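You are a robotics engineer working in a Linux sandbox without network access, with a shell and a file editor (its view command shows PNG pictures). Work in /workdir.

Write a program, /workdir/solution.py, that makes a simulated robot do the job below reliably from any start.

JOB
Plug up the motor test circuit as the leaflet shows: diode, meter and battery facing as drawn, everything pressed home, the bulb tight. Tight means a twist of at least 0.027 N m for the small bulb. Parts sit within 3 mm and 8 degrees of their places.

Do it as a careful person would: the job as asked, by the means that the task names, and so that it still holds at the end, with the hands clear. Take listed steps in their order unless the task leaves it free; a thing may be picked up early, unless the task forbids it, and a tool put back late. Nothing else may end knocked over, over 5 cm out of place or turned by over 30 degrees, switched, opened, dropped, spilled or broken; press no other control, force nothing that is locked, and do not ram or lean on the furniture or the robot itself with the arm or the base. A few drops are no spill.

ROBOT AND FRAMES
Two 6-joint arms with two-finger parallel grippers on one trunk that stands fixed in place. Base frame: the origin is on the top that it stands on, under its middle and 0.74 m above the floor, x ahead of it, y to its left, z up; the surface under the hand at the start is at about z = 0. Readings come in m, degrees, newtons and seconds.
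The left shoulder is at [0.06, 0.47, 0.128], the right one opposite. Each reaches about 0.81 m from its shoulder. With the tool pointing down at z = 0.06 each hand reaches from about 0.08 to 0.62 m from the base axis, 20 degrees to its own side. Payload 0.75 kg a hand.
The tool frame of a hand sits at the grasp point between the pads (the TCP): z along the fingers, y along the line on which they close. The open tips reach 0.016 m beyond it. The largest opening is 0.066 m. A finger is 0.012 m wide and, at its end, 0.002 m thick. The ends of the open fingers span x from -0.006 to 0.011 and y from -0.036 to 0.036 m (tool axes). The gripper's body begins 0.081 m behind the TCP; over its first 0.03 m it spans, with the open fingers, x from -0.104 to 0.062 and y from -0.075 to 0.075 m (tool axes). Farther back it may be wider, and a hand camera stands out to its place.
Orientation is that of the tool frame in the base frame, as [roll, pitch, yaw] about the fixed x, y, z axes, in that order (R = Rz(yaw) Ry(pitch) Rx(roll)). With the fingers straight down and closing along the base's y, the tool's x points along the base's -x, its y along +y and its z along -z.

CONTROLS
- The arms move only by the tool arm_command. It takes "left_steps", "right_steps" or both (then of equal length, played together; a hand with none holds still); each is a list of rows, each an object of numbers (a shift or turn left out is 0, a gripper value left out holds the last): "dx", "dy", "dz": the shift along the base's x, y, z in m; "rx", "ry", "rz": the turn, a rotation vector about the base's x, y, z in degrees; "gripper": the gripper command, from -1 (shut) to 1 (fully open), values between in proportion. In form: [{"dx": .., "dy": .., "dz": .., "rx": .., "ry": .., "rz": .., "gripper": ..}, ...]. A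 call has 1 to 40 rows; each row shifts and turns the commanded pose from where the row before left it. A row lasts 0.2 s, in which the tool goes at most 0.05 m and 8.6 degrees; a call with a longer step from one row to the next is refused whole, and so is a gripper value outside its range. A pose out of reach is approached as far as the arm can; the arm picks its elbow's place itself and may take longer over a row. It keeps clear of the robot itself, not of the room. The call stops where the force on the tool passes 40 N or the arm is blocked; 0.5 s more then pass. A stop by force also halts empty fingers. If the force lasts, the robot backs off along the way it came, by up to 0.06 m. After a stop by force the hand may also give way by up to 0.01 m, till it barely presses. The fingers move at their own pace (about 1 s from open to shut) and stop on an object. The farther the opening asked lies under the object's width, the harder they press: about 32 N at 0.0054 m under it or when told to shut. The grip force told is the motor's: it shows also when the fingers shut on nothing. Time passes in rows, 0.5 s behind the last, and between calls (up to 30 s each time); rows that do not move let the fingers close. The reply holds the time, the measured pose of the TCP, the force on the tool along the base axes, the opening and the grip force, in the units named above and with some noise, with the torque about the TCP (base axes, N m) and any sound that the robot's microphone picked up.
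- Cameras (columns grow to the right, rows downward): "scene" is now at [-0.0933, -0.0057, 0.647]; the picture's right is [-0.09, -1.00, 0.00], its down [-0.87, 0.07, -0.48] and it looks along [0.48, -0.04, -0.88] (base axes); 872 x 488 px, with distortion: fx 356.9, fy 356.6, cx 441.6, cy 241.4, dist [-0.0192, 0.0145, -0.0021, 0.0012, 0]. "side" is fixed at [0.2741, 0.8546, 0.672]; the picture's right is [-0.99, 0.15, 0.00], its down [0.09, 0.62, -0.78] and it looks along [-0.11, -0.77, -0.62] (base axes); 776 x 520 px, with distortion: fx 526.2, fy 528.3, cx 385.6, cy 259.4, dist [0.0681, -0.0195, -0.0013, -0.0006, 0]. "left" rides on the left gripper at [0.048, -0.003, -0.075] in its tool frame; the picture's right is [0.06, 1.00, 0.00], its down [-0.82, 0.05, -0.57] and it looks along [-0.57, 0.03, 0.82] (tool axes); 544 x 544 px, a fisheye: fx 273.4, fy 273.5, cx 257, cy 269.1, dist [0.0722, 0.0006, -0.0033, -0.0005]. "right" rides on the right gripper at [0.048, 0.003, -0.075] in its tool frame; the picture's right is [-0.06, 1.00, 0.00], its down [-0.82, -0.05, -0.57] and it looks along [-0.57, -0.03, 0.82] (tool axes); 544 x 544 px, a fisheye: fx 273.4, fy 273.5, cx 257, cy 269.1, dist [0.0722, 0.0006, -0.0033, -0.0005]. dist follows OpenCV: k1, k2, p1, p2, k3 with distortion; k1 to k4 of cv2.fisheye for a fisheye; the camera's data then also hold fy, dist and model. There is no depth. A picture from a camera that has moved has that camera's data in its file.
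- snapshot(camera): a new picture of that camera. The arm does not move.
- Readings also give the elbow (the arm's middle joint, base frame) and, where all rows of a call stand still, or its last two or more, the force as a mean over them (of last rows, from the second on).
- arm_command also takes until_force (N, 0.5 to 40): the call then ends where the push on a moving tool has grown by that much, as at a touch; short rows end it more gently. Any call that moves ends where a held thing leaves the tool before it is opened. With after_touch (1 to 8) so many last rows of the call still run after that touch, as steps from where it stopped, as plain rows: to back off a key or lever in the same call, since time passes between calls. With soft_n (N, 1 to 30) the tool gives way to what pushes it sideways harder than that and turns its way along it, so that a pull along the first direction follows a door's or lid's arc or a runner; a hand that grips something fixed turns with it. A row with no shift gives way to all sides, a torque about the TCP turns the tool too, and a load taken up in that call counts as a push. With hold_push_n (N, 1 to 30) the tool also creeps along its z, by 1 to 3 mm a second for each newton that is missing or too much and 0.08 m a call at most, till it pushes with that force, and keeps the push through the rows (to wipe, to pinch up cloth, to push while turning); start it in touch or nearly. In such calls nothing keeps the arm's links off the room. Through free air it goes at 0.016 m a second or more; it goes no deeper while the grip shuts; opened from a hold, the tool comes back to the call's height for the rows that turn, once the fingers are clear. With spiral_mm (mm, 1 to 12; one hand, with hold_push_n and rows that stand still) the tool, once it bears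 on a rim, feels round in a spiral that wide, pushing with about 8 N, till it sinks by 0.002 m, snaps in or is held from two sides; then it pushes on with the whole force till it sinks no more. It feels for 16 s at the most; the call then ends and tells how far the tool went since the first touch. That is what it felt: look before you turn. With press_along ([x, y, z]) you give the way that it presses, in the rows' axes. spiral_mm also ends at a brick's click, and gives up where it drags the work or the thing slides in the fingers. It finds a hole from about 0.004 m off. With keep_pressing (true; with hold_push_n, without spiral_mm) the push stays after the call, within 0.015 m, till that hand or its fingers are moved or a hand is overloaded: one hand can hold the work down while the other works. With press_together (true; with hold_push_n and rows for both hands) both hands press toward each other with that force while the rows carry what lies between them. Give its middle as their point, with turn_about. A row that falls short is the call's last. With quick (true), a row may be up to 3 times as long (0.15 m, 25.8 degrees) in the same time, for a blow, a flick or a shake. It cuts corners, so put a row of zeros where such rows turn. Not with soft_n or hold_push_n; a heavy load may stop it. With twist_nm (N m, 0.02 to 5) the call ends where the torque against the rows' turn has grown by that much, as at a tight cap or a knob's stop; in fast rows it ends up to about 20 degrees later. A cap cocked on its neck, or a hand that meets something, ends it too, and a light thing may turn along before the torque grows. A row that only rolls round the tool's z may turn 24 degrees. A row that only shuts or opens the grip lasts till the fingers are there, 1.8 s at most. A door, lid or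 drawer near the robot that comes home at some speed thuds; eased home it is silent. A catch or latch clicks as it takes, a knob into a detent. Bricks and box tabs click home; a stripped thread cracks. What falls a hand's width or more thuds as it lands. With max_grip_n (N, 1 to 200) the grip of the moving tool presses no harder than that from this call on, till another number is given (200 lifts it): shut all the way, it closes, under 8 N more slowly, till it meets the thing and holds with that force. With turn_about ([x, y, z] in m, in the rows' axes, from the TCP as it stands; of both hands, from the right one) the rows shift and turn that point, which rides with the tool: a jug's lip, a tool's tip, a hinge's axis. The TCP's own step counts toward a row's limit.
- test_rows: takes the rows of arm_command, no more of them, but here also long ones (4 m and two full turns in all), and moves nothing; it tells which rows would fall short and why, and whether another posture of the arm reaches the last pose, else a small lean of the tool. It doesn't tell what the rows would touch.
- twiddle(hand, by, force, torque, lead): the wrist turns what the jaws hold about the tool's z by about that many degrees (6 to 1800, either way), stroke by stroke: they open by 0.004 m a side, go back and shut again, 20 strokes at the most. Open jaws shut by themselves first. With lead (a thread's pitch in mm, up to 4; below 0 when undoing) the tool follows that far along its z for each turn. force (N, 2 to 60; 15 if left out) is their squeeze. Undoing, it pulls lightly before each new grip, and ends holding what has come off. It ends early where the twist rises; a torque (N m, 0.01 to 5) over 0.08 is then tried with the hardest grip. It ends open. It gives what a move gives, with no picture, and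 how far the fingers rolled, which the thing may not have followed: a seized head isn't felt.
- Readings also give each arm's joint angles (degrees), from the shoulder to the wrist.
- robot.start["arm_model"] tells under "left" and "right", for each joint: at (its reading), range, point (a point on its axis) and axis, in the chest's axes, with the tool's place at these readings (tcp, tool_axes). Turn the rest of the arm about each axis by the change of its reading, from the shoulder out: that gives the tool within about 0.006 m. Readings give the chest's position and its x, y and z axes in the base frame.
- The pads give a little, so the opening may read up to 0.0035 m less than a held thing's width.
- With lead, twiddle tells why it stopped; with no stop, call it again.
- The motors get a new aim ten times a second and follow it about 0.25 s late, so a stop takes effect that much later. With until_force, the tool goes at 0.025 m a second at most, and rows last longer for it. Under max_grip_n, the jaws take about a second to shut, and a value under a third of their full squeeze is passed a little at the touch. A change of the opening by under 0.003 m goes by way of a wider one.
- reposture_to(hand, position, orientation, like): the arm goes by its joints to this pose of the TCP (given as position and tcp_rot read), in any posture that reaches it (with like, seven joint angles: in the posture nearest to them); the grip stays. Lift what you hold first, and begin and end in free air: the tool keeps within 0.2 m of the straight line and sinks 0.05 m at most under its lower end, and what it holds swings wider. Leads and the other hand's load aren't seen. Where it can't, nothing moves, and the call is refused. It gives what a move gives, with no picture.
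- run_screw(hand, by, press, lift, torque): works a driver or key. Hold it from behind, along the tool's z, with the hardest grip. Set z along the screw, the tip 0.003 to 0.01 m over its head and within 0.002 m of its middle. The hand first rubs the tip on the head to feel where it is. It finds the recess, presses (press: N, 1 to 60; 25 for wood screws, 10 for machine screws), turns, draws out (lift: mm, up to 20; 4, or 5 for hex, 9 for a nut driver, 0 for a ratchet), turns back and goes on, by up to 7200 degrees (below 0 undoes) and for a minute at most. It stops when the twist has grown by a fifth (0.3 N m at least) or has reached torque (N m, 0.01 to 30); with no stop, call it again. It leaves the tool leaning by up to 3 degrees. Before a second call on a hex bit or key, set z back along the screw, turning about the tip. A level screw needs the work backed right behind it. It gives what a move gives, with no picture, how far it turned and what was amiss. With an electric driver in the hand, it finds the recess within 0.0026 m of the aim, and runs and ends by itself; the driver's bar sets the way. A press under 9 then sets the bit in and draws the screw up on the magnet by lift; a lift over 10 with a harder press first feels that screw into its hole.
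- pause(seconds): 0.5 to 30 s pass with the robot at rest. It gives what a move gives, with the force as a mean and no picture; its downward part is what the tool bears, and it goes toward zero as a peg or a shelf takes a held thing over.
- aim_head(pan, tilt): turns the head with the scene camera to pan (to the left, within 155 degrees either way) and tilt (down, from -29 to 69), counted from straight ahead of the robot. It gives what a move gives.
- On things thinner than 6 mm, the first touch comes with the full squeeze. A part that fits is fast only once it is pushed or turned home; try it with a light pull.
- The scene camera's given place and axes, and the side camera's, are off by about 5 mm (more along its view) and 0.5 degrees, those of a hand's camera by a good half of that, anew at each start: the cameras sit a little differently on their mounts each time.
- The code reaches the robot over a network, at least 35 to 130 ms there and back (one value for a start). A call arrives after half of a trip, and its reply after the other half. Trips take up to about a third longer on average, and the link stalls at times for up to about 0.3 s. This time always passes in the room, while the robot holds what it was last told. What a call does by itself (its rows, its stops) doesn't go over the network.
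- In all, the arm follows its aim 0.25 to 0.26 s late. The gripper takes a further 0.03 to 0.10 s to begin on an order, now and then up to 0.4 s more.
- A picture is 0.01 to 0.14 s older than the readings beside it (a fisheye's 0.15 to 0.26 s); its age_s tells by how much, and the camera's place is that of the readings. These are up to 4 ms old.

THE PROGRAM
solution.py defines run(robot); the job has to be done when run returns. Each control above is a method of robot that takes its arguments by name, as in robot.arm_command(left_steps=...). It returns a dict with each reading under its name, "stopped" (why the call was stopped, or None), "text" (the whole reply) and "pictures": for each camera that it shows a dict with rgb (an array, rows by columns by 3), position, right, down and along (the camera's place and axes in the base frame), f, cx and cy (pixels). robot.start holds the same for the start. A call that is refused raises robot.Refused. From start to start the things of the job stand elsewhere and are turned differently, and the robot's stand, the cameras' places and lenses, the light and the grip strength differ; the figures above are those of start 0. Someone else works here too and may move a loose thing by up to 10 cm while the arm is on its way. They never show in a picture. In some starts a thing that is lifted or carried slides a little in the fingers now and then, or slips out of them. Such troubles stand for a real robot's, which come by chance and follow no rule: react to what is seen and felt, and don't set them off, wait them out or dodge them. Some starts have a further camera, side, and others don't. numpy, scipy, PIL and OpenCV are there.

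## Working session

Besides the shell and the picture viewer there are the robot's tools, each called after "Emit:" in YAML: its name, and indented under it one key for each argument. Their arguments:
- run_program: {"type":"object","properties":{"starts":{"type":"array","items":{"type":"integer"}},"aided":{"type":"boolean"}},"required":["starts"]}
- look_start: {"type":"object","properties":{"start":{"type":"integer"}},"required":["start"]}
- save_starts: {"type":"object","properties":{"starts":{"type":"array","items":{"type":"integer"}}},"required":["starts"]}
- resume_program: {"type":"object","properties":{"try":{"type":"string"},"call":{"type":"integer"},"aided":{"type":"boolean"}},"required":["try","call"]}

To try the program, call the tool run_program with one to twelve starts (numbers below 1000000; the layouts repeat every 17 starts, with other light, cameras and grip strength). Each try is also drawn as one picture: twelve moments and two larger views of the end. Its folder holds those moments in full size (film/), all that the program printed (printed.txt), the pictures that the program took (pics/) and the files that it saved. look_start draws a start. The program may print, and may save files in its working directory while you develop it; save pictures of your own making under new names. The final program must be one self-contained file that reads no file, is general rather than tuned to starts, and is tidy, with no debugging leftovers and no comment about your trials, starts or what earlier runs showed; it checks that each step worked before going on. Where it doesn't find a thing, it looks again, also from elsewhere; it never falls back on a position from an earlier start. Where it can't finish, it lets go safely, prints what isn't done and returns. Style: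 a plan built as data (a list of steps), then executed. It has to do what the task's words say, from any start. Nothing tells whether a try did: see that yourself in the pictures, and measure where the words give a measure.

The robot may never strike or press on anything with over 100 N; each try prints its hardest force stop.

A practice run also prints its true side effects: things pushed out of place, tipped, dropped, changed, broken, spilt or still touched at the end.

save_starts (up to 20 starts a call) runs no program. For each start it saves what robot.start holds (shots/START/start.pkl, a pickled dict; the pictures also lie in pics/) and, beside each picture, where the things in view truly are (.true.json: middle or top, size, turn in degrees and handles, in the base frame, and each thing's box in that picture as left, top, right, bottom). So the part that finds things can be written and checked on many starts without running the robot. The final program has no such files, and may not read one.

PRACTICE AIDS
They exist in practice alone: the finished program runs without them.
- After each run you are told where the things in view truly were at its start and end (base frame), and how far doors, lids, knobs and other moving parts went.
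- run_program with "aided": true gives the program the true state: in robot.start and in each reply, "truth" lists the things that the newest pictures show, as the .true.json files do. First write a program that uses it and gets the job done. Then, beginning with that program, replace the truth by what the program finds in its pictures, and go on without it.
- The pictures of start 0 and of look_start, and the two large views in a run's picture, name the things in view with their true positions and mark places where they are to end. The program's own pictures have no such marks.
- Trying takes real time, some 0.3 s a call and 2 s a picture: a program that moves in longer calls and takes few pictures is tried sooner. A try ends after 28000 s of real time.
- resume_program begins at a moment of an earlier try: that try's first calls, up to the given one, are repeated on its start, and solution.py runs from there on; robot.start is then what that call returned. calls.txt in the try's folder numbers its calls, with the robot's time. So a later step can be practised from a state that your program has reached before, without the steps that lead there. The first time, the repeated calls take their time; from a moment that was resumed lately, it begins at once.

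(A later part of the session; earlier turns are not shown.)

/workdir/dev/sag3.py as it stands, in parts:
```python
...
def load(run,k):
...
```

```bash
cd /workdir/dev; grep -h "snap" ../runs/010_start*/trace.txt | head -3 | cut -c1-700; python3 - <<'E'
import pickle,glob
for g in glob.glob('/workdir/runs/01[01]_start*/calls.pkl')[:1]:
  f=open(g,'rb')
  while True:
    try:c,k,r=pickle.load(f)
    except EOFError:break
    if k.get('spiral_mm'):print(r.keys(),{a:r[a] for a in r if not a.startswith(('left','right','chest','truth'))});break
import numpy as np
F=pickle.load(open('/workdir/data/fits.pkl','rb'));P=np.array([f['place'][:3,3] for f in F]);print(len(P),P.min(0),P.max(0));print(np.percentile(P[:,0],[1,5,50,95,99]))
E
sed -n 45,110p ../runs/010_start0/trace.txt | cut -c1-170
```

```text
 85 146.7    ! arm_command stopped in row 1 (right hand): it sank and bears again, or is held from two sides; the commanded pose is now the measured one ['the right tool went since the first touch: [0.0, 0.0001, -0.0075]', 'heard: snap', 'stopped in row 1 (right hand): it sank and bears again, or is held from two sides; the commanded pose is now the measured one']
132 240.5    ! arm_command stopped in row 1 (left hand): it sank and bears again, or is held from two sides; the commanded pose is now the measured one ['the left tool went since the first touch: [-0.0005, 0.0001, -0.0127]', 'heard: snap', 'stopped in row 1 (left hand): it sank and bears again, or is held from two sides; the commanded pose is now the measured one']
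 83 146.3    ! arm_command stopped in row 1 (left hand): it sank and bears again, or is held from two sides; the commanded pose is now the measured one ['the left tool went since the first touch: [0.0026, 0.0014, -0.0134]', 'heard: snap', 'stopped in row 1 (left hand): it sank and bears again, or is held from two sides; the commanded pose is now the measured one']
dict_keys(['stopped', 'time', 'left_position', 'left_tcp_rot', 'left_force', 'left_mean force', 'left_wrist_torque', 'left_opening', 'left_grasp_force', 'left_joint angles', 'left_elbow', 'right_position', 'right_tcp_rot', 'right_force', 'right_mean force', 'right_wrist_torque', 'right_opening', 'right_grasp_force', 'right_joint angles', 'right_elbow', "left joints allow a turn about the tool's z of", 'the left tool went since the first touch', 'chest position', 'chest axes', 'head pan, tilt', 'heard', 'stopped in row 1 (left hand)', 'truth']) {'stopped': 'stopped in row 1 (left hand): it sank and bears again, or is held from two sides; the commanded pose is now the measured one', 'time': 146.3, 'the left tool went since the first touch': [0.0026, 0.0014, -0.0134], 'head pan, tilt': [0.0, 62.0], 'heard': 'snap', 'stopped in row 1 (left hand)': 'it sank and bears again, or is held from two sides; the commanded pose is now the measured one'}
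253 [-2.54402913e-01 -4.70808528e-01 -4.02598866e-04] [0.18936017 0.4926547  0.03809323]
[-0.22789491 -0.20835721 -0.0531813   0.14685238  0.17697122]
 45  71.5 ===== link cpu 4 wall 91
 46  72.3   grip left 66.0 -> 66.0 0.0 moved [0. 0. 0.] [-0.1 -0.1  0.2]
 47  75.2   follow left 1 q [31. 17. 94. 15. 59. 24.] err [-2.2  1.6 -8.2] [1.3 0.9 0.3]
 49  78.1   follow left 2 q [ 43.  42.  50.  -7. 102.  70.] err [-0.1 -0.3 -2. ] [ 1.   0.1 -0.8]
 50  78.1  search #1 link at [ 90.1 173.2  18.9] tilt 90 score [231, 231, 229, 170] share 0.69 cpu 1.3
 50  78.1  route link 39 952 cost 3.1 l/w32/l15/c0.4+0.3/g6.5 r/w14/l52/c0.1+0.0/g5.0 r/w14/l0/c0.1+0.0/g6.5
 51  84.8   follow left 2 q [ 36.  15. 100.   9.  49. -28.] err [ 0.3 -0.3  4.1] [-1.   2.2 -0.2]
 52  85.8   grip left 45.0 -> 45.0 0.1 moved [-0.2  0.1 -2. ] [-0.1 -0.   0.1]
 53  85.8  refit #2 link moved [ 0.6  0.8 -0.4] [-0.3  0.1 -0.2] score 246 share 0.75 len 166
 54  87.8   glide left 35 err [-0.2  0.4  0.7] [ 0.1  0.2 -0.2] dq [-0.06, -0.02, -0.16, 0.05, 0.44, -0.25]
 55  89.0   glide left 9 err [-1.  -0.6  0.2] [-0.1 -0.1  0.3] dq [0.18, -0.18, 0.27, -0.08, -0.32, 0.46]
 56  89.8   glide left 4 err [-1.8  0.9 -2. ] [ 0.2  0.4 -0.3] dq [-0.0, 0.1, 0.2, 0.12, 0.18, -0.37]
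 57  90.8   grip left 0.0 -> 30.9 32.0 moved [ 0.7  0.7 -0. ] [0. 0. 0.]
 58  92.7   glide left 45 err [ 0.3  0.5 -4.4] [ 0.4  0.5 -0.2] dq [-0.07, 0.67, -0.21, -0.03, 0.2, -0.2]
 59  95.3   follow left 2 q [ 57.   5.  93.  21.  29. -29.] err [ 4.  -4.6 -1.5] [-0.1 -0.1  0.5]
 60  98.7   follow right 1 q [37. 15. 76. 51. 74. 11.] err [  2.1  -1.  -11.6] [-1.   1.  -0.7]
 61  99.9   grip right 24.0 -> 24.6 0.2 moved [ 0.2 -0.2  0.6] [0.3 0.3 0.1]
 63  99.9  refit #3 link moved [ 0.1 -0.   0.2] [-0.3 -0.4  0.2] score 182 share 0.96 len 120
 63  99.9  refit #4 link moved [-1.  -0.4  0.1] [ 0.1 -0.  -0. ] score 186 share 0.97 len 121
 64 101.9   glide right 25 err [-0.2  1.1 -0.8] [ 0.   0.1 -0.2] dq [0.13, 0.04, 0.11, 0.03, -0.32, 0.11]
 65 101.9  refit #5 link moved [-0.8  0.3 -0.1] [0.5 0.2 0.1] score 189 share 0.94 len 132
 66 103.5   glide right 12 err [-0.1  0.2  0.8] [-0.2 -0.1  0.2] dq [0.06, 0.14, -0.47, -0.29, 0.37, 0.23]
 67 104.7   glide right 7 err [1.1 0.7 1.3] [ 0.1 -0.4  0.1] dq [0.0, 0.14, -0.46, -0.14, 0.05, -0.14]
 68 105.4   glide right 4 err [ 0.1  0.4 -0.9] [-0.   0.1 -0.3] dq [0.07, -0.03, 0.21, -0.01, -0.33, 0.13]
 69 106.4   grip right 0.0 -> 12.9 32.1 moved [-0.5 -0.1 -0. ] [-0.6  1.1  1. ]
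 70 107.4   grip left 42.0 -> 41.7 0.1 moved [-0.1  0.2  0.3] [ 0.2 -0.6 -1.1]
 71 109.4   glide left 65 err [ 0.4 -3.1  5.8] [-0.7 -0.3 -0.3] dq [0.09, 0.23, -0.96, 0.34, 0.03, -0.29]
 72 113.4   follow right 3 q [ 63.  29.  73.   2.  78. -30.] err [-2.1 -1.8  2.9] [-0.4  1.5  1.1]
 73 114.6   grip left 66.0 -> 65.7 0.1 moved [-0.5  0.6 -0.9] [-0.1 -0.1 -0.4]
 74 119.4   follow right 4 q [ -8. -27. 104.   0. 101. -10.] err [-0.  -0.4  9.3] [-0.7 -0.6  0.1]
 75 127.2   follow left 2 q [  93.   22.  124. -103.   59. -127.] err [-2.5  5.5  3.2] [1.8 0.3 1.3]
 76 127.2   registered 0 [0. 0. 0.]
 77 127.2   registered 9 [1.2 1.5 0.9]
 77 127.2  refit #6 link moved [-0.1  0.   1.4] [-0.   0.8  0.4] score 178 share 0.99 len 96
 77 127.2  refit #7 link moved [-0.1  0.   1.4] [-0.   0.8  0.4] score 89 share 0.99 len 48
 77 127.2  own-two at tips [ 0. -0.  0.] [-0. -0.  0.]  two vs goal [ -13.6 -464.9  220.1] [ -0.8  -0.5 -89.6]
 79 139.6   glide right 511 err [ -1.8  -4.3 -11.8] [-1.1  1.  -0.2] dq [-0.2, 0.75, 1.09, 0.41, -0.4, -0.16]
 80 140.7   glide right 8 err [ 1.2  1.8 -0.6] [-0.3 -0.2  0. ] dq [0.1, 0.56, -0.83, -0.31, 0.42, 0.18]
 81 141.5   glide right 3 err [-0.3  1.9 -1.7] [ 0.1 -0.1 -0.1] dq [0.14, 0.3, -0.18, -0.02, -0.27, 0.21]
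 82 141.5   registered 3 [0.2 0.4 1.1]
 83 141.5   registered 9 [1.5 1.5 0.8]
 83 141.5  refit #8 link moved [-0.1 -0.2  0.1] [ 2.5  0.3 -0.1] score 183 share 0.99 len 90
 83 141.5  refit #9 link moved [-0.1  0.1 -0.6] [ 0.6  0.5 -0.4] score 185 share 0.95 len 112
 83 141.5  own-two at tips [0.1 0.5 0.8] [ 1.9 -0.2  0.3]  two vs goal [0.3 3.6 2.9] [ 1.   0.4 -0.4]
 84 142.8   glide right 4 err [-1.4 -2.3  2.7] [-0.1  0.3 -0. ] dq [-0.08, -0.51, 0.34, 0.25, 0.44, -0.14]
 85 146.7    ! arm_command stopped in row 1 (right hand): it sank and bears again, or is held from two sides; the commanded pose is now the measured one ['the right tool 
 85 146.7  spiral off [0. 0. 0.] [-0.3  0.5  1.6] [-0.3 -0.1  0.1] [3.4 7.4 4.7]
 86 148.3  after [-0.3  0.4  1.7] [-0.3 -0.1  0.1] [2.8 6.2 4.5]
 87 148.3   registered 11 [1.4 1.4 0.6]
 88 149.8   grip right 27.0 -> 26.7 0.0 moved [0.5 1.3 0.5] [-0.3  0.4 -0.1]
 89 151.4   glide right 45 err [ 0.4 -0.3 -6.5] [-0.8  0.3 -0.1] dq [-0.01, 0.89, -0.23, -0.12, 0.19, 0.11]
 90 151.4   registered 7 [-0.3 -0.1 -0.5]
 91 151.4   registered 10 [1.3 1.3 0.6]
 91 151.4  refit #11 link moved [-0.4  0.4  1.2] [-1.9 -0.4 -0.1] score 278 share 0.88 len 171
 92 153.6   glide left 56 err [ 0.7 -1.2  3.6] [-0.6 -0.  -0.2] dq [-0.16, -0.41, -0.05, -0.43, -0.09, 0.19]
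 92 153.6 ===== diode cpu 9 wall 217
 93 155.0   grip right 66.0 -> 65.7 0.0 moved [-0.3  0.9  0.5] [-0.2  0.2  1.4]
 94 159.0   follow right 4 q [ 18.  16.  94. -22.  78. -68.] err [ 0.1  3.2 11.2] [1.9 0.3 0.6]
 96 161.9   follow right 3 q [ -10.   14.   98.   19.   72. -107.] err [-1.7 -0.5 -1.8] [ 0.3  0.9 -0.4]
 97 161.9  search #12 diode at [ 127.  -457.    10.9] tilt 180 score [263, 262, 259, 259] share 0.85 cpu 1.4
 97 161.9  route diode 161 285 cost 3.4 r/w36/l15/c0.1+0.1/g6.5 l/w20/l66/c0.1+0.0/g5.0 l/w20/l15/c0.1+0.2/g6.5
 98 167.8   follow right 2 q [  2.   6. 116.  -2.  44.  -1.] err [-0.3 -1.3  0.8] [-1.8  1.2 -0.1]
 99 168.8   grip right 49.0 -> 48.9 0.1 moved [-0.1 -0.   0.1] [-0.6 -0.  -0.7]
100 168.8  refit #13 diode moved [-0.8 -0.1  0.4] [-0.2 -0.6 -0.2] score 263 share 0.88 len 154
101 170.8   glide right 33 err [-1.3  0.8 -1.5] [ 0.5 -0.   0. ] dq [-0.12, -0.02, 0.42, 0.82, -0.44, -0.68]
102 172.0   glide right 7 err [-3.5 -0.5 -2.5] [0.  0.6 0. ] dq [-0.09, 0.03, 0.43, 0.11, 0.18, -0.18]
```

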